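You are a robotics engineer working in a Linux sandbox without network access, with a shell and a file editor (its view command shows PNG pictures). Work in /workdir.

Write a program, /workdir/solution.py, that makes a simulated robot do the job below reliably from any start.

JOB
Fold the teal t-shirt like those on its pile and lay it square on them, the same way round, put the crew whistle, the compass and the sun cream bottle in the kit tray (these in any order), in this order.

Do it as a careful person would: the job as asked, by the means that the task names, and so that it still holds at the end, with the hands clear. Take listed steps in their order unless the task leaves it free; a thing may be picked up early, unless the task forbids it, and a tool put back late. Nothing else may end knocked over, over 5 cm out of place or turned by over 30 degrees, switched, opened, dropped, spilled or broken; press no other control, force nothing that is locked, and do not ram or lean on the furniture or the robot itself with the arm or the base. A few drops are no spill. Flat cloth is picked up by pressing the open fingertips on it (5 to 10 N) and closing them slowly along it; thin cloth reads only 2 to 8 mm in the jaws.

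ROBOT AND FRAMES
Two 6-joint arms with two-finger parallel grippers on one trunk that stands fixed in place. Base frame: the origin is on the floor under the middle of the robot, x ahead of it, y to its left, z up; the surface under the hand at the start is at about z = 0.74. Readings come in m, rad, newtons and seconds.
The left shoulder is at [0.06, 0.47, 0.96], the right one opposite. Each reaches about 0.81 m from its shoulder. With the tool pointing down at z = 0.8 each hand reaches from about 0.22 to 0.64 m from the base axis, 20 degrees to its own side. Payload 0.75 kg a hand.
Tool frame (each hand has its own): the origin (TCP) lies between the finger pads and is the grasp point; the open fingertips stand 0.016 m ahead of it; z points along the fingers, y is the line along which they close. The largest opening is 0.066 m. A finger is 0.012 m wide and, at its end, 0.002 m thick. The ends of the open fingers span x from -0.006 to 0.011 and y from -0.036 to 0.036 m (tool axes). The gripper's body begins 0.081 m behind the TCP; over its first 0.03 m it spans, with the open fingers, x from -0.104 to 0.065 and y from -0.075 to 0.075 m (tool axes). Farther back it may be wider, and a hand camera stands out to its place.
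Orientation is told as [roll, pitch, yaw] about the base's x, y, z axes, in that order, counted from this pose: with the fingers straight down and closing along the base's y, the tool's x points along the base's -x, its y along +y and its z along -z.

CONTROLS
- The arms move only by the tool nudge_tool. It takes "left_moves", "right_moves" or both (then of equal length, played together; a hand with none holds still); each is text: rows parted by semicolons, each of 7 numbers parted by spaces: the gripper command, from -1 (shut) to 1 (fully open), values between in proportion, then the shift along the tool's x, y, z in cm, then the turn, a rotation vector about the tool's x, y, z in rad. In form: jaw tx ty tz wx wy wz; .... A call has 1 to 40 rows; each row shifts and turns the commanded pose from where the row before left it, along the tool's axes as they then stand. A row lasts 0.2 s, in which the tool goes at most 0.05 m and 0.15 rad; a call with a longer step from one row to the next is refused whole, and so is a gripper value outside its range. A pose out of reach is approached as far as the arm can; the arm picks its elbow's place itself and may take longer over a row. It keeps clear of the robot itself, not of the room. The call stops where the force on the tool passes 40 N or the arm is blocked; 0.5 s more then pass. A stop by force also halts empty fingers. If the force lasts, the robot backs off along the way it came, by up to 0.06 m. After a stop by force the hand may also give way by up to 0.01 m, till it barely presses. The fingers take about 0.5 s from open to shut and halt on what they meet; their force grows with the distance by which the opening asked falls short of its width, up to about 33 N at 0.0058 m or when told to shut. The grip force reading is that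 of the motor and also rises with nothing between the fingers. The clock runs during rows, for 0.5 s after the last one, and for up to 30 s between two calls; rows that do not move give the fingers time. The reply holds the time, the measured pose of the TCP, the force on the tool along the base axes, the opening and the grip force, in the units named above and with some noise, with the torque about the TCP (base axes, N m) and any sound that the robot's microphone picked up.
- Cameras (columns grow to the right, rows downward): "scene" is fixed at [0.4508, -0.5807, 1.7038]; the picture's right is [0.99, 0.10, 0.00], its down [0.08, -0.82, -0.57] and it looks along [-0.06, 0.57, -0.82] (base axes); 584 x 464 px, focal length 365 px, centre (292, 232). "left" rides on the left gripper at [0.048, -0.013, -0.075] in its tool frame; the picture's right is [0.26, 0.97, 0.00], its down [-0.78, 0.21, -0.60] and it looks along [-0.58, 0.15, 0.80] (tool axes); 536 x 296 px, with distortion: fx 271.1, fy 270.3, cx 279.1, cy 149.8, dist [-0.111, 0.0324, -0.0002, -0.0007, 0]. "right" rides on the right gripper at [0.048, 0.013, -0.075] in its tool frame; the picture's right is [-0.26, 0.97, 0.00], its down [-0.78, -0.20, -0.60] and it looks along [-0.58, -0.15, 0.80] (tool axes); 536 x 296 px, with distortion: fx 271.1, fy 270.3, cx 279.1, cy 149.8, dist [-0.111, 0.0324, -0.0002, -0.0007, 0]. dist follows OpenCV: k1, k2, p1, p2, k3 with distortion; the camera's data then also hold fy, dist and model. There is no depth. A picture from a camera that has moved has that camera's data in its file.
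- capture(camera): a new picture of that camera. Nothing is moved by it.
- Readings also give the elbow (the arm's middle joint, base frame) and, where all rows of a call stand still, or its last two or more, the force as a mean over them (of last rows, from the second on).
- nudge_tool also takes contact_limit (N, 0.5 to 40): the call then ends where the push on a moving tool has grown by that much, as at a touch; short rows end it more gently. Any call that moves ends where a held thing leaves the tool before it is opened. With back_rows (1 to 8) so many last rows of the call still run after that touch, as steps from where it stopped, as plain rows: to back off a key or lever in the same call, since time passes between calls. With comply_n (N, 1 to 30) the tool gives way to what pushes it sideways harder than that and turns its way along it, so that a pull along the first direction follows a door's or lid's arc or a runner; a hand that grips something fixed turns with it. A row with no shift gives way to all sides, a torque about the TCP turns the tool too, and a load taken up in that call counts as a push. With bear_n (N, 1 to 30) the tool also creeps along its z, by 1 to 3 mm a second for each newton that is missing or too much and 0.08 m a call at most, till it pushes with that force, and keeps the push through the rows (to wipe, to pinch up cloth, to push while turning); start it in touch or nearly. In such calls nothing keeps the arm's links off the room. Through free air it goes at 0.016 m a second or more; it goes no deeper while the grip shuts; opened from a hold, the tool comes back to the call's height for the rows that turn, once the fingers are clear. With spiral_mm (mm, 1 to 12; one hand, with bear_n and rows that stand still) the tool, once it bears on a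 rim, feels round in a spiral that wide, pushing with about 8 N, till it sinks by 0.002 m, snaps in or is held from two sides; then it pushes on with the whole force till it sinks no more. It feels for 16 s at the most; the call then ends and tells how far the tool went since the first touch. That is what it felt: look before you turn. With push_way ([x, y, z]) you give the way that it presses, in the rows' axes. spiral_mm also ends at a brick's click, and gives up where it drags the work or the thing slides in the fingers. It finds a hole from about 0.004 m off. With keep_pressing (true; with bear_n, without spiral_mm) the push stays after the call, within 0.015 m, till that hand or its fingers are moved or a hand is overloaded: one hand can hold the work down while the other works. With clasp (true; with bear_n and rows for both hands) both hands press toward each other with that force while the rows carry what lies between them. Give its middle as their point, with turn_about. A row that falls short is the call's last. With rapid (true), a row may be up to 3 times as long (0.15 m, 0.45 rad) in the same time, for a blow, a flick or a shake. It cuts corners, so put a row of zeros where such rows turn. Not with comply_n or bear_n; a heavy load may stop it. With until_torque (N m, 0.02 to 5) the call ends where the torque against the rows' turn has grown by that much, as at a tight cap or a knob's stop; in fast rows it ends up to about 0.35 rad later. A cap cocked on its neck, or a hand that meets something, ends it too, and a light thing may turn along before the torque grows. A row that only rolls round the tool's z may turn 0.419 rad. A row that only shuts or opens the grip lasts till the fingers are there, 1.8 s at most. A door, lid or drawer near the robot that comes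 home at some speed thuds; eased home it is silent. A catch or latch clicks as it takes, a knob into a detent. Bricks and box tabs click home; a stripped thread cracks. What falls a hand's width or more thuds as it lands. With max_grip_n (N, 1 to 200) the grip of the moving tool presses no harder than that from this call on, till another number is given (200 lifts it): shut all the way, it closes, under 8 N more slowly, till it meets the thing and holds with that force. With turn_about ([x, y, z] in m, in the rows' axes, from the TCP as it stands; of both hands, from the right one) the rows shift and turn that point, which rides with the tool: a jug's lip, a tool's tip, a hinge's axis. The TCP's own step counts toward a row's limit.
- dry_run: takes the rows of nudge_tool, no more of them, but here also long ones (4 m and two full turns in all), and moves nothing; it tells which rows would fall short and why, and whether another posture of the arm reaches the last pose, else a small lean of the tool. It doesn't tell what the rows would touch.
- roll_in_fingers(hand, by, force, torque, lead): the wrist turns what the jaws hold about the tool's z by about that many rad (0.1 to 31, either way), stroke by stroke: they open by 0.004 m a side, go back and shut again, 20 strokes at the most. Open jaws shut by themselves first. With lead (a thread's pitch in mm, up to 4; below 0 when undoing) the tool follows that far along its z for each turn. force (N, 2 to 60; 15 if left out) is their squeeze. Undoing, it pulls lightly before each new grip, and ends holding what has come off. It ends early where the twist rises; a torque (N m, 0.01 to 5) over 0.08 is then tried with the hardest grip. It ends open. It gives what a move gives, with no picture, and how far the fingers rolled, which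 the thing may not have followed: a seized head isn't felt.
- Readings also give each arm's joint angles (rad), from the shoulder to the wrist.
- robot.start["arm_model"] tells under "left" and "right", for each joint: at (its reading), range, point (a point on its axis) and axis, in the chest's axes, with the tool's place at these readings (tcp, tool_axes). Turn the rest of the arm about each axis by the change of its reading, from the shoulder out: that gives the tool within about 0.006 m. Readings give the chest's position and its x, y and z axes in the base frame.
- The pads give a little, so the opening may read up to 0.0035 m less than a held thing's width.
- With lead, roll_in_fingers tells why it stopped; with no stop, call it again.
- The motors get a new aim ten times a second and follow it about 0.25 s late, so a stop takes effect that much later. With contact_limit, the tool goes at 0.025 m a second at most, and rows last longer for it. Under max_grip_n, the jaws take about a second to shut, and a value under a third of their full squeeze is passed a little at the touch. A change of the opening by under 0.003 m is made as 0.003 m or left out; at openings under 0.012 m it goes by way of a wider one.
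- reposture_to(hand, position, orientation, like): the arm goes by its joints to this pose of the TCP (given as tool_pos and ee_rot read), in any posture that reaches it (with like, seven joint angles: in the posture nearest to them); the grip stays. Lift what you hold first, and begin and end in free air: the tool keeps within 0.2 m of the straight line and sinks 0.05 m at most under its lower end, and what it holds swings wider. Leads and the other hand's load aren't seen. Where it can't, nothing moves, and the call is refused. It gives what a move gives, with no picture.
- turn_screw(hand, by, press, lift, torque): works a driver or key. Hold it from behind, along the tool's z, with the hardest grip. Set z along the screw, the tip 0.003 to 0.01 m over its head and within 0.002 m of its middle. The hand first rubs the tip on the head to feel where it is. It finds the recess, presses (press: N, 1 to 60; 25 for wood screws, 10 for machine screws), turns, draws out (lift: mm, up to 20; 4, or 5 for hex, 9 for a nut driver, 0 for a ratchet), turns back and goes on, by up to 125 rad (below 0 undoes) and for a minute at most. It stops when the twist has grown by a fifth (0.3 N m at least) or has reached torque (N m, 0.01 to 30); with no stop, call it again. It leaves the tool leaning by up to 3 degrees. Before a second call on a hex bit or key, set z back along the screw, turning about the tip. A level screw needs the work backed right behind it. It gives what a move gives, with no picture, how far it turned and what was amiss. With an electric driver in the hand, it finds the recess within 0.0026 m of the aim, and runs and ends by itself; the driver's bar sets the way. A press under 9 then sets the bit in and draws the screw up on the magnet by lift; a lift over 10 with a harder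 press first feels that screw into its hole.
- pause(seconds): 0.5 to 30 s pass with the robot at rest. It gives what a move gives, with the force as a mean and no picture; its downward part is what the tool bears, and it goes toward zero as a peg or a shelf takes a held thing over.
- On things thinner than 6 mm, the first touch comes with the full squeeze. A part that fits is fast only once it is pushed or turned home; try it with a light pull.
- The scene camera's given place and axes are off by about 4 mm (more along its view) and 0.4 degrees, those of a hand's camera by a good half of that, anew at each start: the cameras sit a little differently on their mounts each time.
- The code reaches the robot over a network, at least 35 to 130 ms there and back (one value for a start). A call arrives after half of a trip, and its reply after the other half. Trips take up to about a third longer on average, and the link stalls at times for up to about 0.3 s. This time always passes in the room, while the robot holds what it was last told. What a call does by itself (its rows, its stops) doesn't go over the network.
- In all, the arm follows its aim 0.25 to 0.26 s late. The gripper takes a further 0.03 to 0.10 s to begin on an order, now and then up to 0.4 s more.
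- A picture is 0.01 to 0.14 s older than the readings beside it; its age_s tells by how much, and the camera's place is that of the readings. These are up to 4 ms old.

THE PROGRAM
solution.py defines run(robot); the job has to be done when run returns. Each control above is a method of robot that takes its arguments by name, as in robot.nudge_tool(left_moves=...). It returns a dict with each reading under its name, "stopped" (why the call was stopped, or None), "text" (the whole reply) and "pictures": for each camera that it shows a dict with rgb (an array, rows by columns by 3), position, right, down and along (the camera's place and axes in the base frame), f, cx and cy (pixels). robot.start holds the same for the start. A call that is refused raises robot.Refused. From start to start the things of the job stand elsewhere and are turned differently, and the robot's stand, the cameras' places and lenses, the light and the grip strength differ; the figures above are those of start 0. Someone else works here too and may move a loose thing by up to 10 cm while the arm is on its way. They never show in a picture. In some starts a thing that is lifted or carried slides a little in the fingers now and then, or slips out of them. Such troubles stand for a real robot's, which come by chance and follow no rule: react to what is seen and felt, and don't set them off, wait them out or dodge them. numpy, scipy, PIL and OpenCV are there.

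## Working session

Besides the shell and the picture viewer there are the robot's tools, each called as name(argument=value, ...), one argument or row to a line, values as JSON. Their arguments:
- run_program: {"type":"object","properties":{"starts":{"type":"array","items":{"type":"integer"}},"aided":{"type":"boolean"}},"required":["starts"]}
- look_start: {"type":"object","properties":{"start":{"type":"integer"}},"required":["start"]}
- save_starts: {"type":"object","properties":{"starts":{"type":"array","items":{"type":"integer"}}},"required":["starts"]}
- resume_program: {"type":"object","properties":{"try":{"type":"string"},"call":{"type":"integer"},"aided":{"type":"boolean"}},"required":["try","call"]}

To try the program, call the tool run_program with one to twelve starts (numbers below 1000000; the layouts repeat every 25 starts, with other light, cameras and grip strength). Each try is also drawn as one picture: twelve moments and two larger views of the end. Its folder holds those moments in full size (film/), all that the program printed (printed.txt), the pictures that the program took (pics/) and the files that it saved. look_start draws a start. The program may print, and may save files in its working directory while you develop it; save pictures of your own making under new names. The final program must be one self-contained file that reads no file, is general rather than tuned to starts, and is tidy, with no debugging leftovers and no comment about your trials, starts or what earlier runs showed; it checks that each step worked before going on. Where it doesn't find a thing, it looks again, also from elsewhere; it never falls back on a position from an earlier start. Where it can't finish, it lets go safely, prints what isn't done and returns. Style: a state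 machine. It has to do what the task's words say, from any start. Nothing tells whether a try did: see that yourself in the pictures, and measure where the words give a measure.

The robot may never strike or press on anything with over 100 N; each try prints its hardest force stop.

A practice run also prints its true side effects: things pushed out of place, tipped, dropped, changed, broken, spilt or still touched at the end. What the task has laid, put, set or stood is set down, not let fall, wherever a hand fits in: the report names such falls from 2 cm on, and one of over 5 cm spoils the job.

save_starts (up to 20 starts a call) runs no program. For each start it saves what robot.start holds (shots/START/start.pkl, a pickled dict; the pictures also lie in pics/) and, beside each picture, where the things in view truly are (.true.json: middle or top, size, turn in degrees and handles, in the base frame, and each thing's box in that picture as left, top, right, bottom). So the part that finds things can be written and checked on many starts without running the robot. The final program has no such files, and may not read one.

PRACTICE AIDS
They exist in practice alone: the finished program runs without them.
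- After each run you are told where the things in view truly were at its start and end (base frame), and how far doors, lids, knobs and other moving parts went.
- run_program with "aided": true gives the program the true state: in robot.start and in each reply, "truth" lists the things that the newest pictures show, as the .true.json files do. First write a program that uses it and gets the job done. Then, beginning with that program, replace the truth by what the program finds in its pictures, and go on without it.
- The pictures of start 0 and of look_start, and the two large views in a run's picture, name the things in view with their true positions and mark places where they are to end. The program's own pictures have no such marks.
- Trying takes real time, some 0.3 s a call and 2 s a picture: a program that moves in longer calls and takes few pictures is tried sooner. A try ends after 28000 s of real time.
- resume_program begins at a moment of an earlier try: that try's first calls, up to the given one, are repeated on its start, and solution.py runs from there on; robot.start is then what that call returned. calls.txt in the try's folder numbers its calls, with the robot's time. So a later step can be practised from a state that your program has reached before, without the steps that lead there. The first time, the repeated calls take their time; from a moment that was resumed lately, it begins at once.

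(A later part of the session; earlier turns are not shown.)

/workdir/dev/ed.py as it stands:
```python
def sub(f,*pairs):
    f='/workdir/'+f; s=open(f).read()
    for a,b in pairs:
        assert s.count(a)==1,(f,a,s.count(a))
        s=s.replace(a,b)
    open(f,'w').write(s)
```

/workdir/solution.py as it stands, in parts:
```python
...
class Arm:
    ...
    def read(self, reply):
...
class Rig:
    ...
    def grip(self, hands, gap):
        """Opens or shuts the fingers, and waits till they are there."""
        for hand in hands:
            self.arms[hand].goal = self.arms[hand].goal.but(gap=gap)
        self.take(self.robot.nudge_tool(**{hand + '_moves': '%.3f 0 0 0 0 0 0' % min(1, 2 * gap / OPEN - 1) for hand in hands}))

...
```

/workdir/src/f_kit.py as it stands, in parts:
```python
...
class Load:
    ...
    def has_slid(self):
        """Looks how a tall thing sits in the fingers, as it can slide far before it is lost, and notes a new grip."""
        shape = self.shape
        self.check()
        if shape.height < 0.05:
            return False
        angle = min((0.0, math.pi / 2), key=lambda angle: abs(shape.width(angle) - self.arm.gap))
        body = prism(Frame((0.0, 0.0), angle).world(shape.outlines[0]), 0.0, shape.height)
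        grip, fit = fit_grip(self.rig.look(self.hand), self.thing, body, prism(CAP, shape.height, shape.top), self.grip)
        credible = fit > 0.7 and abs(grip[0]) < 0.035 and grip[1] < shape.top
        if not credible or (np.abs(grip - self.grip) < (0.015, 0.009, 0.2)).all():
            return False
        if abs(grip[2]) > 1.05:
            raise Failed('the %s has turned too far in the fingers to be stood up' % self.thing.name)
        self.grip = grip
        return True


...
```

```bash
cd /workdir && python3 - <<'E'
exec(open('dev/ed.py').read())
sub('src/f_kit.py',("""        credible = fit > 0.7 and abs(grip[0]) < 0.035 and grip[1] < shape.top
""","""        grip[1] = max(grip[1], self.grip[1])       # a hanging thing slides only downward
        credible = fit > 0.7 and abs(grip[0]) < 0.035 and grip[1] < shape.top
"""))
E
bash build.sh final && python3 -c "import ast;ast.parse(open('solution.py').read())" && cp solution.py dev/final_056.py && python3 -m pyflakes solution.py; cat src/b_shirt.py src/c_cloth.py
```

```text
# ---------------------------------------------------------------- seeing the shirt

CLOTH = TABLE + 0.003                  # the height of the flat shirt's outline
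HALF_OUTLINE = np.array([(0.0, 0.0), (0.0, 0.1665), (0.263, 0.1663), (0.2476, 0.2034), (0.3424, 0.2626),
                         (0.4005, 0.1632), (0.4458, 0.0513), (0.435, 0.0)])     # from the hem's middle to the neck's
OUTLINE = np.vstack([HALF_OUTLINE[1:], HALF_OUTLINE[-2:0:-1] * (1, -1)])


def cloth_and_table(view):
    """Masks of the teal cloth, of the bare table and of what is dark, as the robot is."""
    red, green, blue = cv2.GaussianBlur(view.rgb, (0, 0), 0.6).astype(np.float32).transpose(2, 0, 1)
    light = (red + green + blue) / 3 + 1
    teal = ((green + blue) / 2 - red) / light
    cloth = (teal > 0.3) & (light > 28) & (blue > 0.72 * green)
    table = (teal < 0.08) & (red > 75) & (red > blue)
    dark = (teal < 0.3) & (light < 48)
    return cloth.astype(np.uint8), table.astype(np.uint8), dark.astype(np.uint8)


def cloth_edge(view):
    """Pixels where the cloth borders on the table, and the outward direction at each."""
    cloth, table, dark = cloth_and_table(view)
    clear = (cv2.dilate(table, square(7)) > 0) & (cv2.dilate(cv2.erode(dark, square(3)), square(9)) == 0)
    clear[:4] = clear[-4:] = clear[:, :4] = clear[:, -4:] = False
    rims = [rim[:, 0] for rim in cv2.findContours(cloth, cv2.RETR_EXTERNAL, cv2.CHAIN_APPROX_NONE)[0] if len(rim) > 40]
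    pixels = np.vstack(rims + [np.zeros((1, 2), int)])
    pixels = pixels[clear[pixels[:, 1], pixels[:, 0]]]
    if len(pixels) == 0:
        return np.zeros((0, 2)), np.zeros((0, 2))
    red = view.rgb[..., 0].astype(np.float32)
    outward = unit(np.stack(np.gradient(cv2.GaussianBlur(red, (0, 0), 1.5))[::-1], -1)[pixels[:, 1], pixels[:, 0]])
    along = np.arange(-3, 4.1, 0.5)
    probes = (pixels[:, None] + outward[:, None] * along[:, None]).astype(np.float32)
    rise = np.clip(np.diff(cv2.remap(red, probes[..., 0], probes[..., 1], cv2.INTER_LINEAR)), 0, None) ** 2
    return pixels + outward * (rise @ (along[1:] - 0.25) / (rise.sum(1) + 1e-6))[:, None], outward


def cloth_outline(view, z=CLOTH):
    """The cloth's edge laid on a level: pixels, places and outward normals."""
    pixels, outward = cloth_edge(view)
    if len(pixels) == 0:
        return pixels, pixels, pixels
    places = view.on_level(pixels, z)
    tangents = unit(view.on_level(pixels + outward[:, ::-1] * (1, -1), z) - places)
    normals = tangents[:, ::-1] * (1, -1)
    normals *= np.sign(((view.on_level(pixels + outward, z) - places) * normals).sum(1))[:, None]
    return pixels, places, normals


def match_outline(points, normals, outline):
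    """For each point, the nearest side of the outline that faces its way: distance, a point on it, its normal."""
    sides = np.roll(outline, -1, 0) - outline
    facing = unit(sides)[:, ::-1] * (-1, 1)
    offsets = points[:, None] - outline
    part = np.clip((offsets * sides).sum(-1) / (sides * sides).sum(-1), 0, 1)
    distance = np.linalg.norm(offsets - part[..., None] * sides, axis=-1) + (normals @ facing.T < 0.7)
    nearest = distance.argmin(1)
    return distance.min(1), outline[nearest], facing[nearest]


def find_shape(view, outline, z, most_turn, low, high):
    """The frame in which an outline covers the cloth best, looked for between two corners on the table, or None."""
    cloth, table, _ = cloth_and_table(view)
    cell, margin = 0.005, 0.03 - outline.min(0)
    pattern = np.zeros(np.ceil((outline.max(0) + margin + 0.03) / cell).astype(int), np.uint8)
    cv2.fillPoly(pattern, [np.round((outline + margin)[:, ::-1] / cell).astype(np.int32)], 1)
    pattern = 2.0 * pattern.astype(np.float32) - cv2.dilate(pattern, square(9))
    best, found = 0.35 * np.abs(pattern).sum(), None
    for angle in np.arange(-most_turn, most_turn + 0.01, 0.07):
        places = grid(Frame((0.45, 0.0), angle), (-0.75, 0.75), (-0.9, 0.9), cell)
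        seen = view.sample(cloth.astype(np.float32) - table, places, z) * ((places > low) & (places < high)).all(-1)
        _, score, _, (column, row) = cv2.minMaxLoc(cv2.matchTemplate(seen, pattern, cv2.TM_CCORR))
        if score > best:
            best, found = score, Frame(places[row, column], angle).moved(*margin)
    return found


def calibrate(views, shirt):
    """Fits the shirt's frame, the cameras' mounts and the joints' offsets to the shirt's outline in all views.

    Gives the frame, the errors by camera, and the share of each camera's edge that fits.
    """
    spread = np.r_[[0.1] * 3, [0.007] * 3, [0.004] * 3,
                   np.tile(np.r_[[0.005] * 3, [0.0025] * 3, 0.02, 0.012, 0.01, 0.06, 0.02, 0.04], 2)]
    spans = {'scene': np.arange(3, 9), 'left': np.arange(9, 21), 'right': np.arange(21, 33)}
    shots = []
    for view in views:
        pixels, places, normals = cloth_outline(view)
        normals = normals @ np.array([shirt.u, shirt.v]).T
        keep = match_outline(shirt.local(places), normals, OUTLINE)[0] < 0.04
        keep &= np.linalg.norm(shirt.local(places) - (0.44, 0.0), axis=1) > 0.06
        if view.arm:
            keep &= np.linalg.norm(places - view.position[:2], axis=1) < 0.35
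        if keep.sum() > 20:
            shots.append((view, view.rays(pixels[keep][::3]), normals[keep][::3]))

    def laid(view, rays, values):
        position, axes = view.placed(values[3:])
        return shirt.moved(*values[:3]).local(meet_level(position, rays @ axes.T, CLOTH))

    values, fits = np.zeros(33), {}
    for tolerance in [0.02] * 3 + [0.01] * 2 + [0.004] * 3 + [0.002] * 3:
        normal, pull = np.diag((0.003 / spread) ** 2), (0.003 / spread) ** 2 * values
        fits = {camera: [] for camera in spans}
        for view, rays, normals in shots:
            own = np.r_[0, 1, 2, spans[view.camera]]
            points = laid(view, rays, values[own])
            distance, anchor, facing = match_outline(points, normals, OUTLINE)
            weight = (1.0 if view.arm else 0.5) / (1 + (distance / tolerance) ** 2)
            slope = np.stack([((laid(view, rays, values[own] + 1e-5 * nudge) - points) * facing).sum(1) / 1e-5
                              for nudge in np.eye(len(own))], 1)
            normal[np.ix_(own, own)] += slope.T @ (slope * weight[:, None])
            pull[own] += slope.T @ (weight * ((points - anchor) * facing).sum(1))
            fits[view.camera] += list(distance < 0.004)
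        values -= np.linalg.solve(normal, pull)
    return (shirt.moved(*values[:3]), {camera: values[span] for camera, span in spans.items()},
            {camera: np.mean(fit or [0.0]) for camera, fit in fits.items()})


def rectangle(u0, u1, half_width):
    return np.array([(u0, half_width), (u1, half_width), (u1, -half_width), (u0, -half_width)])


def fit_outline(views, frame, outline, centre, radius, z=CLOTH, reach=0.03, turn_spread=0.05):
    """Moves the frame so that the outline lies on the cloth's edge within a radius of a point of the frame.

    Gives the new frame and the length of edge that fits along u and along v.
    """
    seen = [cloth_outline(view, z)[1:] for view in views]
    places, normals = (np.vstack(part) for part in zip(*seen))
    near = np.linalg.norm(frame.local(places) - centre, axis=1) < radius
    places, normals = places[near], normals[near]
    if len(places) < 10:
        return frame, np.zeros(2)
    pivot, outline = frame.moved(*centre), outline - centre
    prior, values = (0.01 / np.array([0.02, 0.02, turn_spread])) ** 2, np.zeros(3)
    for tolerance in reach * np.array([1, 1, 0.5, 0.25, 0.15, 0.1, 0.1]):
        fitted = pivot.moved(*values)
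        points = fitted.local(places)
        distance, anchor, facing = match_outline(points, normals @ np.array([fitted.u, fitted.v]).T, outline)
        weight = 1 / (1 + (distance / tolerance) ** 2) ** 2
        slope = np.c_[facing, points[:, 0] * facing[:, 1] - points[:, 1] * facing[:, 0]]
        values += np.linalg.solve(slope.T @ (slope * weight[:, None]) + np.diag(prior),
                                  slope.T @ (weight * ((points - anchor) * facing).sum(1)) - prior * values)
    good = distance < 0.005
    cells = [np.unique(np.round(points[good & (np.abs(facing[:, 1 - i]) > 0.4)] / 0.004), axis=0) for i in (0, 1)]
    return pivot.moved(*values).moved(*-np.asarray(centre)), 0.004 * np.array([len(c) for c in cells])


def side_of(view, frame, direction, low, high, z):
    """How far out along a direction of the frame the cloth's edge lies, between two corners of a window."""
    _, places, normals = cloth_outline(view, z)
    points, facing = frame.local(places), normals @ np.array([frame.u, frame.v]).T @ direction
    inside = (facing > 0.8) & (points > low).all(1) & (points < high).all(1)
    return np.median(points[inside] @ direction) if inside.sum() > 8 else np.nan


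def corner_of(view, guess, outward, z=CLOTH + 0.002):
    """The point of the cloth's edge near the guess that lies farthest outward, or the guess if too little is seen."""
    places = cloth_outline(view, z)[1]
    places = places[np.linalg.norm(places - guess, axis=1) < 0.05]
    if len(places) < 15:
        return guess
    reach = places @ outward
    return places[reach > np.sort(reach)[-3] - 0.003].mean(0)


def cloth_area(view, frame, u_range, v_range):
    """How much cloth is seen on the table in a window of the frame."""
    return view.sample(cloth_and_table(view)[0], grid(frame, u_range, v_range, 0.004), CLOTH).sum() * 0.004 ** 2


# ---------------------------------------------------------------- folding the shirt

HEM_FOLD, SLEEVE_FOLD = 0.091, 0.095   # the side folds' distance from the shirt's middle
HEM_AT = 0.187                         # how far out the hem is to lie: clear of the robot, with the shoulders in reach
HEM_GRIP, SLEEVE_GRIP = np.array([0.032, 0.1415]), np.array([0.305, 0.2145])
SHOULDERS = np.array([(0.3, 0.088), (0.431, 0.088), (0.4458, 0.0513), (0.435, 0.0),
                      (0.4458, -0.0513), (0.431, -0.088), (0.3, -0.088)])
PRESS_REACH = 0.705                    # how far from its shoulder an arm can still press on the table
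CREST = 0.575                          # how far out the shoulders are lifted
DRAPE = 0.288                          # how far the hem then lies behind them
LAY_DOWN = [(0.20, 0.205, 0.0), (0.12, 0.135, 0.0), (0.06, 0.068, 0.09), (0.022, 0.035, 0.95)]    # from the hem, height, twist


class Pinch:
    """A pinch at the cloth's edge: one finger on the cloth at a spot, the other outward of it on the table.

    As they close, the fingers lean inward by the scoop, which keeps the outer one on the table beside thick cloth.
    They have got all the layers that they should if they stay the least gap apart.
    """

    def __init__(self, spot, outward, yaw, gap, lean=(0.0, 0.0), force=12.0, thickness=0.0, scoop=0.0, least=0.0):
        self.spot, self.outward, self.yaw, self.gap = spot, outward, yaw, gap
        self.lean, self.force, self.thickness, self.scoop, self.least = np.array(lean, float), force, thickness, scoop, least

    def pose(self, arm, height, gap=None):
        """The hand's pose with the lower fingertip at this height over the table."""
        gap = self.gap if gap is None else gap
        pose = Pose(self.spot, TABLE, self.yaw, self.lean - self.outward * self.scoop * (1 - gap / self.gap), gap)
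        axes = arm.place(pose)[1]
        across = axes[:, 1] * np.sign(axes[:2, 1] @ self.outward)
        return pose.but(by=across[:2] * gap / 2, up=height + abs(across[2]) * (gap / 2 + 0.002) + 0.006 * abs(axes[2, 0]))


def holds_cloth(arm):
    return 0.0012 < arm.gap < 0.02


def draw(rig, paths, step):
    """Moves hands that hold the cloth."""
    rig.move(paths, step=step)
    if not all(holds_cloth(rig.arms[hand]) for hand in paths):
        raise Failed('the cloth slipped from the fingers')


def hover(rig, pinches, height=0.05):
    paths = {}
    for hand, pinch in pinches.items():
        arm = rig.arms[hand]
        over = pinch.pose(arm, pinch.thickness + height)
        paths[hand] = [over]
        if np.linalg.norm(over.xy - arm.goal.xy) > 0.04:
            paths[hand] = [arm.goal.but(z=max(0.86, arm.goal.z)), over.but(z=max(0.86, over.z)), over]
    rig.move(paths)


def press_and_close(rig, pinches):
    """Presses the open fingertips down and closes them along the table. Gives the hands that got no cloth."""
    arms = rig.arms
    rig.move({hand: [pinch.pose(arms[hand], pinch.thickness + 0.016)] for hand, pinch in pinches.items()})
    depth = {hand: (pinch.force - 3) * arms[hand].give(pinch.spot) - 0.002 for hand, pinch in pinches.items()}
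    rig.move({hand: [pinch.pose(arms[hand], 0.006), pinch.pose(arms[hand], -depth[hand])]
              for hand, pinch in pinches.items()}, step=0.01, loaded=True, may_stop=True)
    for _ in range(3):
        light = {hand: pinch for hand, pinch in pinches.items() if arms[hand].force[2] < 0.75 * pinch.force}
        if not light:
            break
        for hand, pinch in light.items():
            depth[hand] += max(0.0015, (pinch.force - max(3, arms[hand].force[2])) * arms[hand].give(pinch.spot))
        rig.move({hand: [pinch.pose(arms[hand], -depth[hand])] for hand, pinch in light.items()}, loaded=True, may_stop=True)
    rig.move({hand: [pinch.pose(arms[hand], -depth[hand] - 0.03 * (pinch.gap - gap), gap)
                     for gap in np.linspace(pinch.gap, 0, round(pinch.gap / 0.009) + 1)[1:]]
              for hand, pinch in pinches.items()}, loaded=True, may_stop=True)
    return [hand for hand, pinch in pinches.items() if not holds_cloth(arms[hand]) or arms[hand].gap < pinch.least]


def pinch_up(rig, hands, plan, look_first=False):
    """Pinches the cloth with these hands. plan(hand, view) gives a pinch, by a hand's picture if there is one."""
    pinches = {hand: plan(hand, None) for hand in hands}
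    for attempt, tip_over in enumerate((0.0, 0.04, -0.03, 0.07)):
        hover(rig, pinches)
        if look_first or attempt:
            pinches = {hand: plan(hand, rig.look(hand)) for hand in pinches}
        for hand, pinch in pinches.items():
            pinch.lean -= pinch.outward * tip_over
            pinch.least *= attempt < 3
            sideways = pinch.outward[::-1] * (1, -1)
            for _ in range(6 * (pinch.spot[0] < 0.3)):
                if rig.clears_body(hand, pinch.pose(rig.arms[hand], -0.008).but(by=(-0.005, 0.0))):
                    break
                pinch.lean -= 0.06 * sideways * np.sign(sideways[0])
        pinches = {hand: pinches[hand] for hand in press_and_close(rig, pinches)}
        if not pinches:
            return
        rig.move({hand: [pinch.pose(rig.arms[hand], 0.003), pinch.pose(rig.arms[hand], 0.02)] for hand, pinch in pinches.items()})
    raise Failed('the cloth could not be pinched')


def let_go(rig, onward, sweep):
    """Opens the hands a little, strokes the pinched cloth flat in the direction given for each, and lifts them."""
    rig.grip(onward, 0.025)
    swept = {hand: rig.arms[hand].goal.but(by=direction * sweep, up=-0.004) for hand, direction in onward.items()}
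    rig.move({hand: [pose, pose.but(by=onward[hand] * 0.005, up=0.09)] for hand, pose in swept.items()}, step=0.025)


def fold_over(rig, hand, target, height):
    """Carries the pinched cloth over an arc to a target, lays it down and lets go."""
    arm = rig.arms[hand]
    begin, path = arm.goal.but(xy=arm.tip[:2]), []
    for angle in np.linspace(0, math.pi, 7)[1:]:
        part = (1 - math.cos(angle)) / 4 + angle / (2 * math.pi)
        path.append(begin.but(by=(target - begin.xy) * part,
                              z=TABLE + height * math.sin(angle) + 0.021 * part + (0.008 if angle < 2 else 0)))
    draw(rig, {hand: path}, 0.025)
    rig.grip([hand], 0.05)
    rig.move({hand: [arm.goal.but(by=unit(target - begin.xy) * 0.01, z=0.87)]}, step=0.025)


def calibration_views(rig, shirt):
    """Pictures of the flat shirt's edge from both hands in several postures."""
    views = []
    for u, v, z, yaw in ((0.07, 0.15, 0.86, 1.57), (0.17, 0.12, 0.88, 1.57), (0.19, 0.17, 0.86, 0.0), (0.31, 0.21, 0.89, -1.57)):
        paths = {}
        for hand in HANDS:
            spot = np.maximum(shirt.at(u, SIDE[hand] * v), (0.30, -1.0))
            paths[hand] = [Pose(spot, z, shirt.angle + SIDE[hand] * yaw, gap=OPEN)]
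            if not views:
                paths[hand].insert(0, paths[hand][0].but(z=0.93))
        rig.move(paths)
        views += [rig.look(hand) for hand in HANDS]
    return views


def fold_hem_corners(rig, shirt):
    """Draws the shirt in by its hem, so that its shoulders come within reach, and folds the hem's corners in."""
    grip_u, grip_v = HEM_GRIP

    def plan(hand, view):
        side, frame = SIDE[hand], shirt
        if view:
            frame = fit_outline([view], shirt, OUTLINE, (grip_u + 0.02, side * 0.1665), 0.08)[0]
        return Pinch(frame.at(grip_u, side * grip_v), side * shirt.v, shirt.angle, 0.037, -side * shirt.v * 0.02 - shirt.u * 0.28)

    pinch_up(rig, HANDS, plan)
    pull = shirt.origin[0] - HEM_AT
    if pull > 0.005:
        held = {hand: rig.arms[hand].goal.but(xy=rig.arms[hand].tip[:2], z=TABLE + 0.008) for hand in HANDS}
        drawn = {hand: pose.but(by=-shirt.u * pull + SIDE[hand] * shirt.v * 0.003) for hand, pose in held.items()}
        draw(rig, {hand: [held[hand], drawn[hand]] for hand in HANDS}, 0.015)
        shirt = shirt.moved(u=-pull)
    for hand in ('right', 'left'):
        side = SIDE[hand]
        fold_over(rig, hand, shirt.at(grip_u, side * (2 * HEM_FOLD - grip_v - 0.006)), 0.75 * (grip_v - HEM_FOLD))
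        rig.move({hand: [Pose(shirt.at(0.24, side * 0.2), 0.87, shirt.angle, gap=0.04)]})
    return shirt


def fold_sleeves(rig, shirt, hands):
    """Folds the sleeves over the back; they have swung a little about the neck, toward the hem.

    The second fold draws its shoulder inward, so that one is left to the arm that has reach to spare.
    """
    grip_u, grip_v = SLEEVE_GRIP

    def plan(hand, view):
        side = SIDE[hand]
        frame = shirt.moved(0.44, side * 0.05, side * 0.21).moved(-0.44, -side * 0.05)
        if view:
            frame = fit_outline([view], frame, OUTLINE, (0.305, side * 0.23), 0.09, turn_spread=0.15)[0]
        return Pinch(frame.at(grip_u, side * grip_v), side * shirt.v, shirt.angle, 0.036, -side * shirt.v * 0.02, 9.0)

    pinch_up(rig, hands, plan, look_first=True)
    for hand in sorted(hands, key=lambda hand: SIDE[hand] * (shirt.origin[1] + 0.02)):
        side = SIDE[hand]
        fold_over(rig, hand, shirt.at(grip_u - 0.005, side * (2 * SLEEVE_FOLD - grip_v - 0.004)), 0.75 * (grip_v - SLEEVE_FOLD))
        rig.move({hand: [Pose(shirt.at(0.16, side * 0.24), 0.9, shirt.angle + side * 0.6, gap=0.04)]})


def fold_in_half(rig, shirt, views):
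    """Brings the shoulders over to the hem, which turns the shirt's front up. Gives the packet's frame.

    The hands twist only at the end, which lays the collar flat; in the air it would open the side folds.
    """
    top = fit_outline(views.values(), shirt, SHOULDERS, (0.435, 0.0), 0.08, CLOTH + 0.002, turn_spread=0.01)[0]

    def plan(hand, view):
        side = SIDE[hand]
        outward, inward = heading(top.angle + side * math.pi / 4), heading(top.angle - side * math.pi / 4)
        spot = corner_of(view or views[hand], top.at(0.43, side * 0.088), heading(top.angle + side * 0.95)) - 0.037 * outward
        radius = rig.arms[hand].radius(spot + outward * 0.025)
        spot, tilt = spot - inward * max(0.0, radius - PRESS_REACH), np.clip(5.6 * (radius - 0.59), 0.45, 0.66)
        return Pinch(spot, outward, top.angle - side * math.pi / 4, 0.051, inward * tilt - outward * 0.02, 14.0, 0.012)

    pinch_up(rig, HANDS, plan)
    strip = Frame(shirt.origin, math.atan2(*(top.at(0.42, 0) - shirt.origin)[::-1]))
    grips = {hand: strip.local(rig.arms[hand].tip) for hand in HANDS}
    length, crest = np.mean([grip[0] for grip in grips.values()]), CREST - strip.origin[0]
    hem = crest - DRAPE
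    places = [(length, 0.03, 0.0), (length - 0.01, 0.11, 0.0), (crest, 0.21, 0.0)] + [(hem + u, *rest) for u, *rest in LAY_DOWN]
    paths = {hand: [] for hand in HANDS}
    for hand in HANDS:
        side, begin = SIDE[hand], rig.arms[hand].goal
        for (u, height, twist), part in zip(places, (0.0, 0.2, 0.5, 0.75, 1.0, 1.0, 1.0)):
            paths[hand].append(Pose(strip.at(u, grips[hand][1] + side * 0.006 * min(1, 0.5 + part)), TABLE + height,
                                    begin.yaw - side * twist, begin.lean * (1 - part) - side * strip.v * 0.42 * part))
    draw(rig, paths, 0.03)
    let_go(rig, {hand: -strip.u for hand in HANDS}, 0.03)
    rig.move({hand: [Pose((0.34, strip.origin[1] + SIDE[hand] * 0.3), 0.95, gap=0.04)] for hand in HANDS})
    return strip.moved(u=hem + 0.19, angle=math.pi)
python3.13: No module named pyflakes
```

```bash
cd /workdir && cat src/d_transfer.py src/e_things.py
```

```text
# ---------------------------------------------------------------- stacking the shirt

PILE_TOP = TABLE + 0.042
PILE_LENGTH, PILE_WIDTH = 0.229, 0.189
PRINT_AT = (0.091, 0.003)              # the middle of the print's white parts on a folded shirt
SAIL_BEARING = -0.62                   # which way its yellow sail lies from there
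GRIP_TO_PIVOT = 0.175                  # a packet drawn by its fold turns about a point this far behind the grip
PIVOT_AT = (0.44, 0.025)               # where it has room to turn
OVERSWING = 0.22                       # how much farther it turns than the hand
SWING_DRIFT = 0.025                    # how far it would drift toward the hand's side in each quarter turn
SIDE_GRIP = 0.107                      # how far from the fold the packet's side is pinched
BALANCE = 0.114                        # drawn from this far from the fold, it would follow without turning
DRAG_STRETCH = 0.019                   # how much the pinched side gives when the packet is drawn by it


class Packet:
    """A folded shirt. Its frame has its origin in the middle of the fold, and u points to the collar."""

    def __init__(self, frame, length=PILE_LENGTH, width=PILE_WIDTH):
        self.frame, self.length, self.width = frame, length, width
        self.middle = frame.moved(u=length / 2)

    def distance(self, xy):
        return np.linalg.norm(np.maximum(0, np.abs(self.middle.local(xy)) - (self.length / 2, self.width / 2)))

    def lies_like(self, other, shift, angle):
        return (np.linalg.norm(self.middle.origin - other.middle.origin) < shift
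                and abs(wrap(self.frame.angle - other.frame.angle)) < angle)


def measure_packet(view, guess, z):
    """The folded shirt that lies about at this frame with its edges at this height, or None."""
    frame, fit = fit_outline([view], guess, rectangle(0, 0.4, PILE_WIDTH / 2), (0.07, 0.0), 0.16, z, turn_spread=0.2)
    sides = np.array([side_of(view, frame, (-1, 0), (-0.03, -0.05), (0.03, 0.05), z),
                      side_of(view, frame, (0, 1), (0.02, 0.06), (0.2, 0.13), z),
                      side_of(view, frame, (1, 0), (0.16, -0.025), (0.28, 0.025), z - 0.008) + 0.011,
                      side_of(view, frame, (0, -1), (0.02, -0.13), (0.2, -0.06), z)])
    sides = np.where(np.isnan(sides), (PILE_LENGTH - 0.008, PILE_WIDTH) * 2 - np.roll(sides, 2), sides)
    if fit.sum() < 0.12 or np.isnan(sides).any():
        return None
    fold, left, collar, right = sides
    return Packet(frame.moved(-fold, (left - right) / 2), fold + collar, left + right)


def lettering_angle(view, frame, z):
    """How far the line of white letters near the fold is turned against a packet's frame; None if it isn't seen."""
    places = grid(frame, (0.025, 0.085), (-0.075, 0.075), 0.0015)
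    red = view.sample(view.rgb[..., 0].astype(np.float32), places, z)
    cloth = view.sample(cloth_and_table(view)[0], places, z) > 0
    if cloth.mean() < 0.4:
        return None
    letters = frame.local(places[red > max(1.5 * np.median(red[cloth]), (np.median(red[cloth]) + red.max()) / 2)])

    def sharpness(angle):
        counts = np.histogram(letters @ heading(angle), 120, (-0.005, 0.115))[0]
        return (np.diff(cv2.GaussianBlur(counts[None].astype(float), (0, 0), 1.5)) ** 2).sum()

    return max(np.arange(-0.25, 0.25, 0.005), key=sharpness) if len(letters) > 150 else None


def packet_by_print(view, near, z):
    """The folded shirt near this place, placed roughly by the print on its front, or None if that isn't seen."""
    places = grid(Frame(near, 0.0), (-0.22, 0.22), (-0.22, 0.22), 0.002)
    cloth = view.sample(cloth_and_table(view)[0], places, z)
    if not cloth.any():
        return None
    rim = max(cv2.findContours(cloth, cv2.RETR_EXTERNAL, cv2.CHAIN_APPROX_SIMPLE)[0], key=cv2.contourArea)
    front = cv2.erode(cv2.fillConvexPoly(np.zeros_like(cloth), cv2.convexHull(rim), 1), square(15)) > 0
    red, _, blue = view.sample(view.rgb.astype(np.float32), places, z).transpose(2, 0, 1)
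    ink = front & (red > 2.2 * np.median(red[cloth > 0]))
    white, yellow = places[ink & (blue >= 0.5 * red)], places[ink & (blue < 0.5 * red)]
    if min(len(white), len(yellow)) < 30:
        return None
    bearing = math.atan2(*(yellow.mean(0) - white.mean(0))[::-1])
    return Packet(Frame(white.mean(0), bearing - SAIL_BEARING).moved(*-np.array(PRINT_AT)))


def find_packet(rig, frame):
    """Looks for the folded shirt where it should lie, and then where its print shows it to be and from other sides."""
    guess = Packet(frame)
    rig.make_room('right')
    for yaw in (-1.57, -1.57, -0.7, 0.2, -1.2):
        view = rig.look_down('right', guess.frame.at(0.11, 0), 1.16, yaw)
        seen = packet_by_print(view, guess.middle.origin, TABLE + 0.025) or guess
        packet = measure_packet(view, guess.frame, TABLE + 0.012)
        if packet and packet.lies_like(guess, 0.06, 0.45) and packet.lies_like(seen, 0.05, 0.35):
            return packet
        guess = seen
    raise Failed('the folded shirt is not to be seen')


def find_pile(rig, guess, beside):
    """Looks for the pile where it was last seen, and then all over the table to the right of a line."""
    outline, z = rectangle(0, PILE_LENGTH - 0.008, PILE_WIDTH / 2), PILE_TOP - 0.008
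    spots = [np.array(spot) for spot in ((0.38, -0.33), (0.38, -0.52), (0.56, -0.35), (0.56, -0.55))]
    if guess:
        spots.insert(0, guess.middle.origin)
    rig.make_room('right')
    for _ in range(7):
        spot = spots.pop(0) if len(spots) > 1 else spots[0]
        view = rig.look_down('right', spot, 1.18)
        frame = find_shape(view, outline, z, 0.7, (0.15, -0.8), (0.85, beside))
        pile = frame and measure_packet(view, frame, z)
        if pile and np.linalg.norm(pile.middle.origin - spot) < 0.035:
            middle = pile.middle.moved(angle=(lettering_angle(view, pile.frame, PILE_TOP) or 0.0) - 0.01)
            return Packet(middle.moved(u=-PILE_LENGTH / 2))
        if frame:
            spots.insert(0, frame.at(PILE_LENGTH / 2, 0))
    raise Failed('the pile is not to be seen')


def swing_path(arm, fold, angle):
    """Frames of the grip as the packet is drawn out and then round, by the arm's side, till its collar points this way."""
    pivot, path = fold.moved(u=0.01 + GRIP_TO_PIVOT), []
    while len(path) < 80 and (rest := abs(wrap(pivot.angle - angle)) - OVERSWING) > 1e-3:
        ahead = pivot.moved(u=-0.015)
        if pivot.origin[0] < PIVOT_AT[0] and pivot.u[0] < -0.5 and arm.radius(ahead.at(-GRIP_TO_PIVOT, 0)) < 0.705:
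            aside = wrap(math.atan2(pivot.origin[1] - PIVOT_AT[1], -0.25) - pivot.angle)
            pivot = ahead.moved(angle=np.clip(aside, -0.05, 0.05) * (arm.side > 0))
        else:
            step = min(0.1, rest) * arm.side
            pivot = Frame(pivot.at(-0.001, 0) - (0.0, SWING_DRIFT * step * abs(pivot.u[0])), pivot.angle + step)
        path.append(pivot.moved(u=-GRIP_TO_PIVOT))
    return path


def swing_round(rig, packet, angle):
    """Draws the packet round by its fold till it heads this way. Gives the frame where it should then lie."""
    hand = rig.nearer_hand(packet.frame.origin - (0.0, 0.015))
    arm, inset = rig.arms[hand], 0.036
    if arm.radius(packet.frame.origin) > 0.66:
        raise Failed("the shirt's fold is out of reach")
    fold = Frame(packet.frame.origin, wrap(packet.frame.angle + arm.side * math.pi / 2) - arm.side * math.pi / 2)
    across = arm.side * math.pi / 2

    def plan(hand, view):
        outward = np.sign(fold.v @ (fold.origin - arm.shoulder[:2])) * np.clip(8 * (arm.radius(fold.origin) - 0.59), 0, 0.7)
        edge = side_of(view, fold, (-1, 0), (-0.03, -0.03), (0.05, 0.03), TABLE + 0.01) if view else 0.0
        return Pinch(fold.at(inset - np.nan_to_num(edge), 0), -fold.u, fold.angle + across, inset + 0.018,
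                     fold.u * 0.04 + fold.v * outward, force=14.0, thickness=0.02)

    rig.make_room(hand)
    pinch_up(rig, [hand], plan)
    grips = swing_path(arm, fold, angle)
    path = [arm.goal.but(z=TABLE + 0.028)] + [Pose(grip.origin, TABLE + 0.028, grip.angle + across) for grip in grips]
    onward = -grips[-1].u
    draw(rig, {hand: path + [path[-1].but(z=TABLE + 0.018, by=onward * 0.005, lean=onward * 0.1)]}, 0.025)
    let_go(rig, {hand: onward}, 0.01)
    return Frame(grips[-1].at(-0.03, 0), angle)


def brush_collar(rig, packet):
    """Strokes the fingertips over the packet toward the neck, which lays down a collar that has curled back."""
    hand = rig.nearer_hand(packet.frame.at(packet.length, 0))
    rig.make_room(hand)
    stroke = [Pose(packet.frame.at(u, 0), TABLE + height, packet.frame.angle, gap=0.036)
              for u, height in ((0.08, 0.14), (0.08, 0.04), (0.16, 0.026), (0.25, 0.016), (0.26, 0.1))]
    rig.move({hand: [rig.arms[hand].goal.but(z=max(0.88, rig.arms[hand].goal.z))] + stroke[:1]})
    rig.move({hand: stroke[1:]}, step=0.02)


def draw_onto(rig, packet, pile):
    """Draws the packet by its right side up over the pile's edge and across it."""
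    arm, inset, frame = rig.arms['right'], 0.044, packet.middle

    def plan(hand, view):
        edge = side_of(view, frame, (0, -1), (-0.04, -0.13), (0.04, -0.03), TABLE + 0.01) if view else np.nan
        edge = packet.width / 2 if np.isnan(edge) else edge
        return Pinch(packet.frame.at(SIDE_GRIP, inset - edge), -frame.v, frame.angle, inset + 0.018, frame.v * 0.13,
                     force=11.5, thickness=0.02, scoop=0.3, least=0.0057)

    pinch_up(rig, ['right'], plan)
    grip_u, grip_v = frame.local(arm.tip)
    end = grip_v - DRAG_STRETCH
    places = [(PILE_WIDTH / 2 + 0.04, 0.075), (PILE_WIDTH / 2 - 0.04, 0.075),
              (end + 0.05, 0.05), (end, 0.022), (end + 0.01, 0.02)]
    twist = np.clip(13 * (grip_u + packet.length / 2 - BALANCE), -0.2, 0.2)
    path = [Pose(pile.middle.at(grip_u - 0.001, v), PILE_TOP + height, pile.frame.angle + twist) for v, height in places]
    draw(rig, {'right': [arm.goal.but(z=TABLE + 0.03)] + path}, 0.02)
    let_go(rig, {'right': -pile.frame.v}, 0.025)


def lie_on_pile(view, pile):
    """How far the cloth reaches beyond the pile's edges, and whether the top shirt's print lies as the pile's did."""
    beyond = np.array([pile.distance(place) for place in cloth_outline(view, PILE_TOP)[1]] + [0.0] * 10)
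    top = packet_by_print(view, pile.middle.origin, PILE_TOP + 0.028)
    return np.sort(beyond[beyond < 0.2])[-10], bool(top) and top.lies_like(pile, 0.035, 0.25)


# ---------------------------------------------------------------- seeing the kit

def oval(half_u, half_v, rounding):
    """A rectangle with rounded corners."""
    angles = np.linspace(0, 2 * math.pi, 20, endpoint=False) + math.pi / 20
    ring = np.c_[np.cos(angles), np.sin(angles)]
    return rounding * ring + np.sign(ring) * (half_u - rounding, half_v - rounding)


def prism(outline, low, high):
    return np.vstack([np.c_[outline, np.full(len(outline), z)] for z in (low, high)])


def paint(image, pixels, value):
    cv2.fillConvexPoly(image, cv2.convexHull(np.round(16 * pixels).astype(np.int32)), value, shift=4)


class Shape:
    """One way for a thing to rest, as upright prisms, the first round the place where it is gripped.

    The jaws should close along v, or within the slack (rad) of it. It looks the same after a turn by the period.
    """

    def __init__(self, outlines, height, cap=0.0, grip_height=0.003, period=math.pi, slack=0.4):
        self.outlines, self.height, self.top = outlines, height, height + cap
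        self.grip_height, self.period, self.slack = grip_height, period, slack

    def width(self, angle=0.0):
        """What the jaws meet when they are turned by this angle against the thing."""
        return np.ptp(self.outlines[0] @ heading(angle + math.pi / 2))

    def silhouette(self, view, frame, corner, size):
        image = np.zeros(size[::-1], np.uint8)
        for outline in self.outlines:
            paint(image, view.project(prism(frame.world(outline), TABLE, TABLE + self.height)) - corner, 1)
        return image > 0


class Thing:
    """A rigid thing: its hue (degrees; None for grey), least saturation, how far apart its coloured parts lie, its shapes."""

    def __init__(self, name, hue, saturation, span, shapes):
        self.name, self.hue, self.saturation, self.span, self.shapes = name, hue, saturation, span, shapes

    def has_colour(self, hue, saturation):
        low, high = self.hue
        return ((hue - low) % 360 < high - low) & (saturation > self.saturation)


BARREL, MOUTHPIECE, CAP = oval(0.0115, 0.0115, 0.0115), rectangle(0.0, 0.039, 0.004), oval(0.012, 0.012, 0.012)
WHISTLE = Thing('whistle', (85, 150), 0.3, 0.0,
                [Shape([BARREL, MOUTHPIECE + (0, 0.0075)], 0.019, period=2 * math.pi),
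                 Shape([BARREL, MOUTHPIECE - (0, 0.0075)], 0.019, period=2 * math.pi),
                 Shape([rectangle(-0.025, 0.025, 0.0095)], 0.016)])
COMPASS = Thing('compass', (-20, 21), 0.24, 0.052, [Shape([oval(0.024, 0.024, 0.024)], 0.018, period=0.0, slack=math.pi)])
BOTTLE = Thing('sun cream bottle', (33, 58), 0.55, 0.052,
               [Shape([oval(0.021, 0.014, 0.011)], 0.068, cap=0.018, grip_height=0.035, slack=math.pi),
                Shape([oval(0.035, 0.021, 0.005)], 0.026),
                Shape([oval(0.035, 0.014, 0.005)], 0.038, grip_height=0.01)])
TRAY = Thing('kit tray', None, 0.0, 0.0, [Shape([rectangle(-0.085, 0.085, 0.075)], 0.035)])
KIT = (COMPASS, WHISTLE, BOTTLE)


class Sighting:
    """Where a thing is, how it rests, how well that fits the picture and how much of it was in view."""

    def __init__(self, frame, shape, fit, in_view):
        self.frame, self.shape, self.fit, self.in_view = frame, shape, fit, in_view

    @property
    def footprint(self):
        return cv2.convexHull(self.frame.world(np.vstack(self.shape.outlines)).astype(np.float32))

    def at(self, xy):
        return Sighting(Frame(xy, self.frame.angle), self.shape, self.fit, self.in_view)

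    def distance(self, xy):
        """How far a point is from the thing's rim."""
        return abs(cv2.pointPolygonTest(self.footprint, tuple(map(float, xy)), True))


def over_table(xy):
    return (xy[..., 0] > 0.185) & (xy[..., 0] < 0.8) & (np.abs(xy[..., 1]) < 0.76)


def colours(view):
    """Hue, saturation and value."""
    smooth = cv2.GaussianBlur(view.rgb, (0, 0), 0.7).astype(np.float32)
    return cv2.cvtColor(smooth, cv2.COLOR_RGB2HSV).transpose(2, 0, 1)


def colour_masks(view, thing):
    """Masks of the thing's colour over the table, and of the robot, which may hide some of it."""
    hue, saturation, value = colours(view)
    pixels = np.dstack(np.meshgrid(*map(np.arange, hue.shape[::-1])))
    inside = over_table(view.on_level(pixels, TABLE + 0.02)).reshape(hue.shape)
    table = inside & (value > 100) & (hue > 25) & (hue < 70) & (saturation > 0.14) & (saturation < 0.45)
    table_saturation, table_value = (np.median(saturation[table]), np.median(value[table])) if table.any() else (0.25, 180)
    robot = (value < 0.42 * table_value) & (saturation < 0.42)
    if thing.hue is None:
        mask = (saturation < 0.68 * table_saturation) & (value > 0.45 * table_value)
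    else:
        mask = thing.has_colour(hue, saturation) & (value > 0.2 * table_value)
    mask = cv2.morphologyEx((mask & inside & ~robot).astype(np.uint8), cv2.MORPH_OPEN, square(3 if thing.hue is None else 1))
    return cv2.morphologyEx(mask, cv2.MORPH_CLOSE, square(3)), cv2.dilate(cv2.erode(robot.astype(np.uint8), square(4)), square(7))


def fit_blob(view, shapes, rim, robot):
    """The place and the one of these shapes whose silhouette covers a blob best."""
    left, top, width, height = cv2.boundingRect(rim)
    margin = max(width, height) // 2 + 4
    corner, size = np.array([left, top]) - margin, (width + 2 * margin, height + 2 * margin)
    visible = cv2.warpAffine(1 - robot, np.c_[np.eye(2), -corner], size) > 0
    blob = (cv2.fillPoly(np.zeros(size[::-1], np.uint8), [rim - corner], 1) > 0) & visible
    best = None

    def middle(mask, shape):
        return view.on_level(np.argwhere(mask).mean(0)[::-1] + corner, TABLE + shape.height / 2)[0]

    for shape in shapes if blob.any() else []:
        aim = middle(blob, shape)
        for angle in np.arange(0, shape.period + 1e-3, math.radians(5)):
            frame = Frame(aim, angle)
            for _ in range(3):
                drawn = shape.silhouette(view, frame, corner, size) & visible
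                frame = Frame(frame.origin + aim - middle(drawn, shape), angle) if drawn.any() else frame
            drawn = shape.silhouette(view, frame, corner, size)
            fit = (drawn & blob).sum() / (drawn & visible | blob).sum()
            if best is None or fit > best.fit:
                best = Sighting(frame, shape, fit, (drawn & visible).sum() / max(1, drawn.sum()))
    return best


def patches(view, mask, span):
    """The rims of a mask's patches, in groups: those within a span of a larger one belong to it."""
    groups = []
    for rim in sorted(cv2.findContours(mask, cv2.RETR_EXTERNAL, cv2.CHAIN_APPROX_NONE)[0], key=len, reverse=True):
        place = view.on_level(rim.mean(0), TABLE + 0.02)[0]
        group = next((rims for middle, rims in groups if np.linalg.norm(place - middle) < span), None)
        if group is None:
            groups.append((place, [rim]))
        elif len(rim) > 0.1 * len(group[0]):
            group.append(rim)
    return [rims for _, rims in groups]


def find_thing(view, thing, shapes=None):
    """The best sighting of a thing in a picture, in any of its shapes or in one of these, or None."""
    mask, robot = colour_masks(view, thing)
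    cloth, sightings = cloth_and_table(view)[0], []
    footprint = sum(cv2.contourArea(outline.astype(np.float32)) for outline in thing.shapes[0].outlines)
    for rims in patches(view, mask, thing.span):
        rim = cv2.convexHull(np.vstack(rims)) if len(thing.shapes[0].outlines) == 1 else rims[0]
        if not 0.3 < cv2.contourArea(view.on_level(rim, TABLE + 0.02).astype(np.float32)) / footprint < 8:
            continue
        around = cv2.polylines(np.zeros_like(mask), [rim], True, 1, 9) > mask
        if cloth[around].mean() < 0.4:
            sightings.append(fit_blob(view, shapes or thing.shapes, rim, robot))
    least_fit = 0.55 if view.arm else 0.3
    sightings = [seen for seen in sightings if seen and seen.fit > least_fit and seen.in_view > 0.3]
    return max(sightings, key=lambda seen: seen.fit * seen.in_view, default=None)
```

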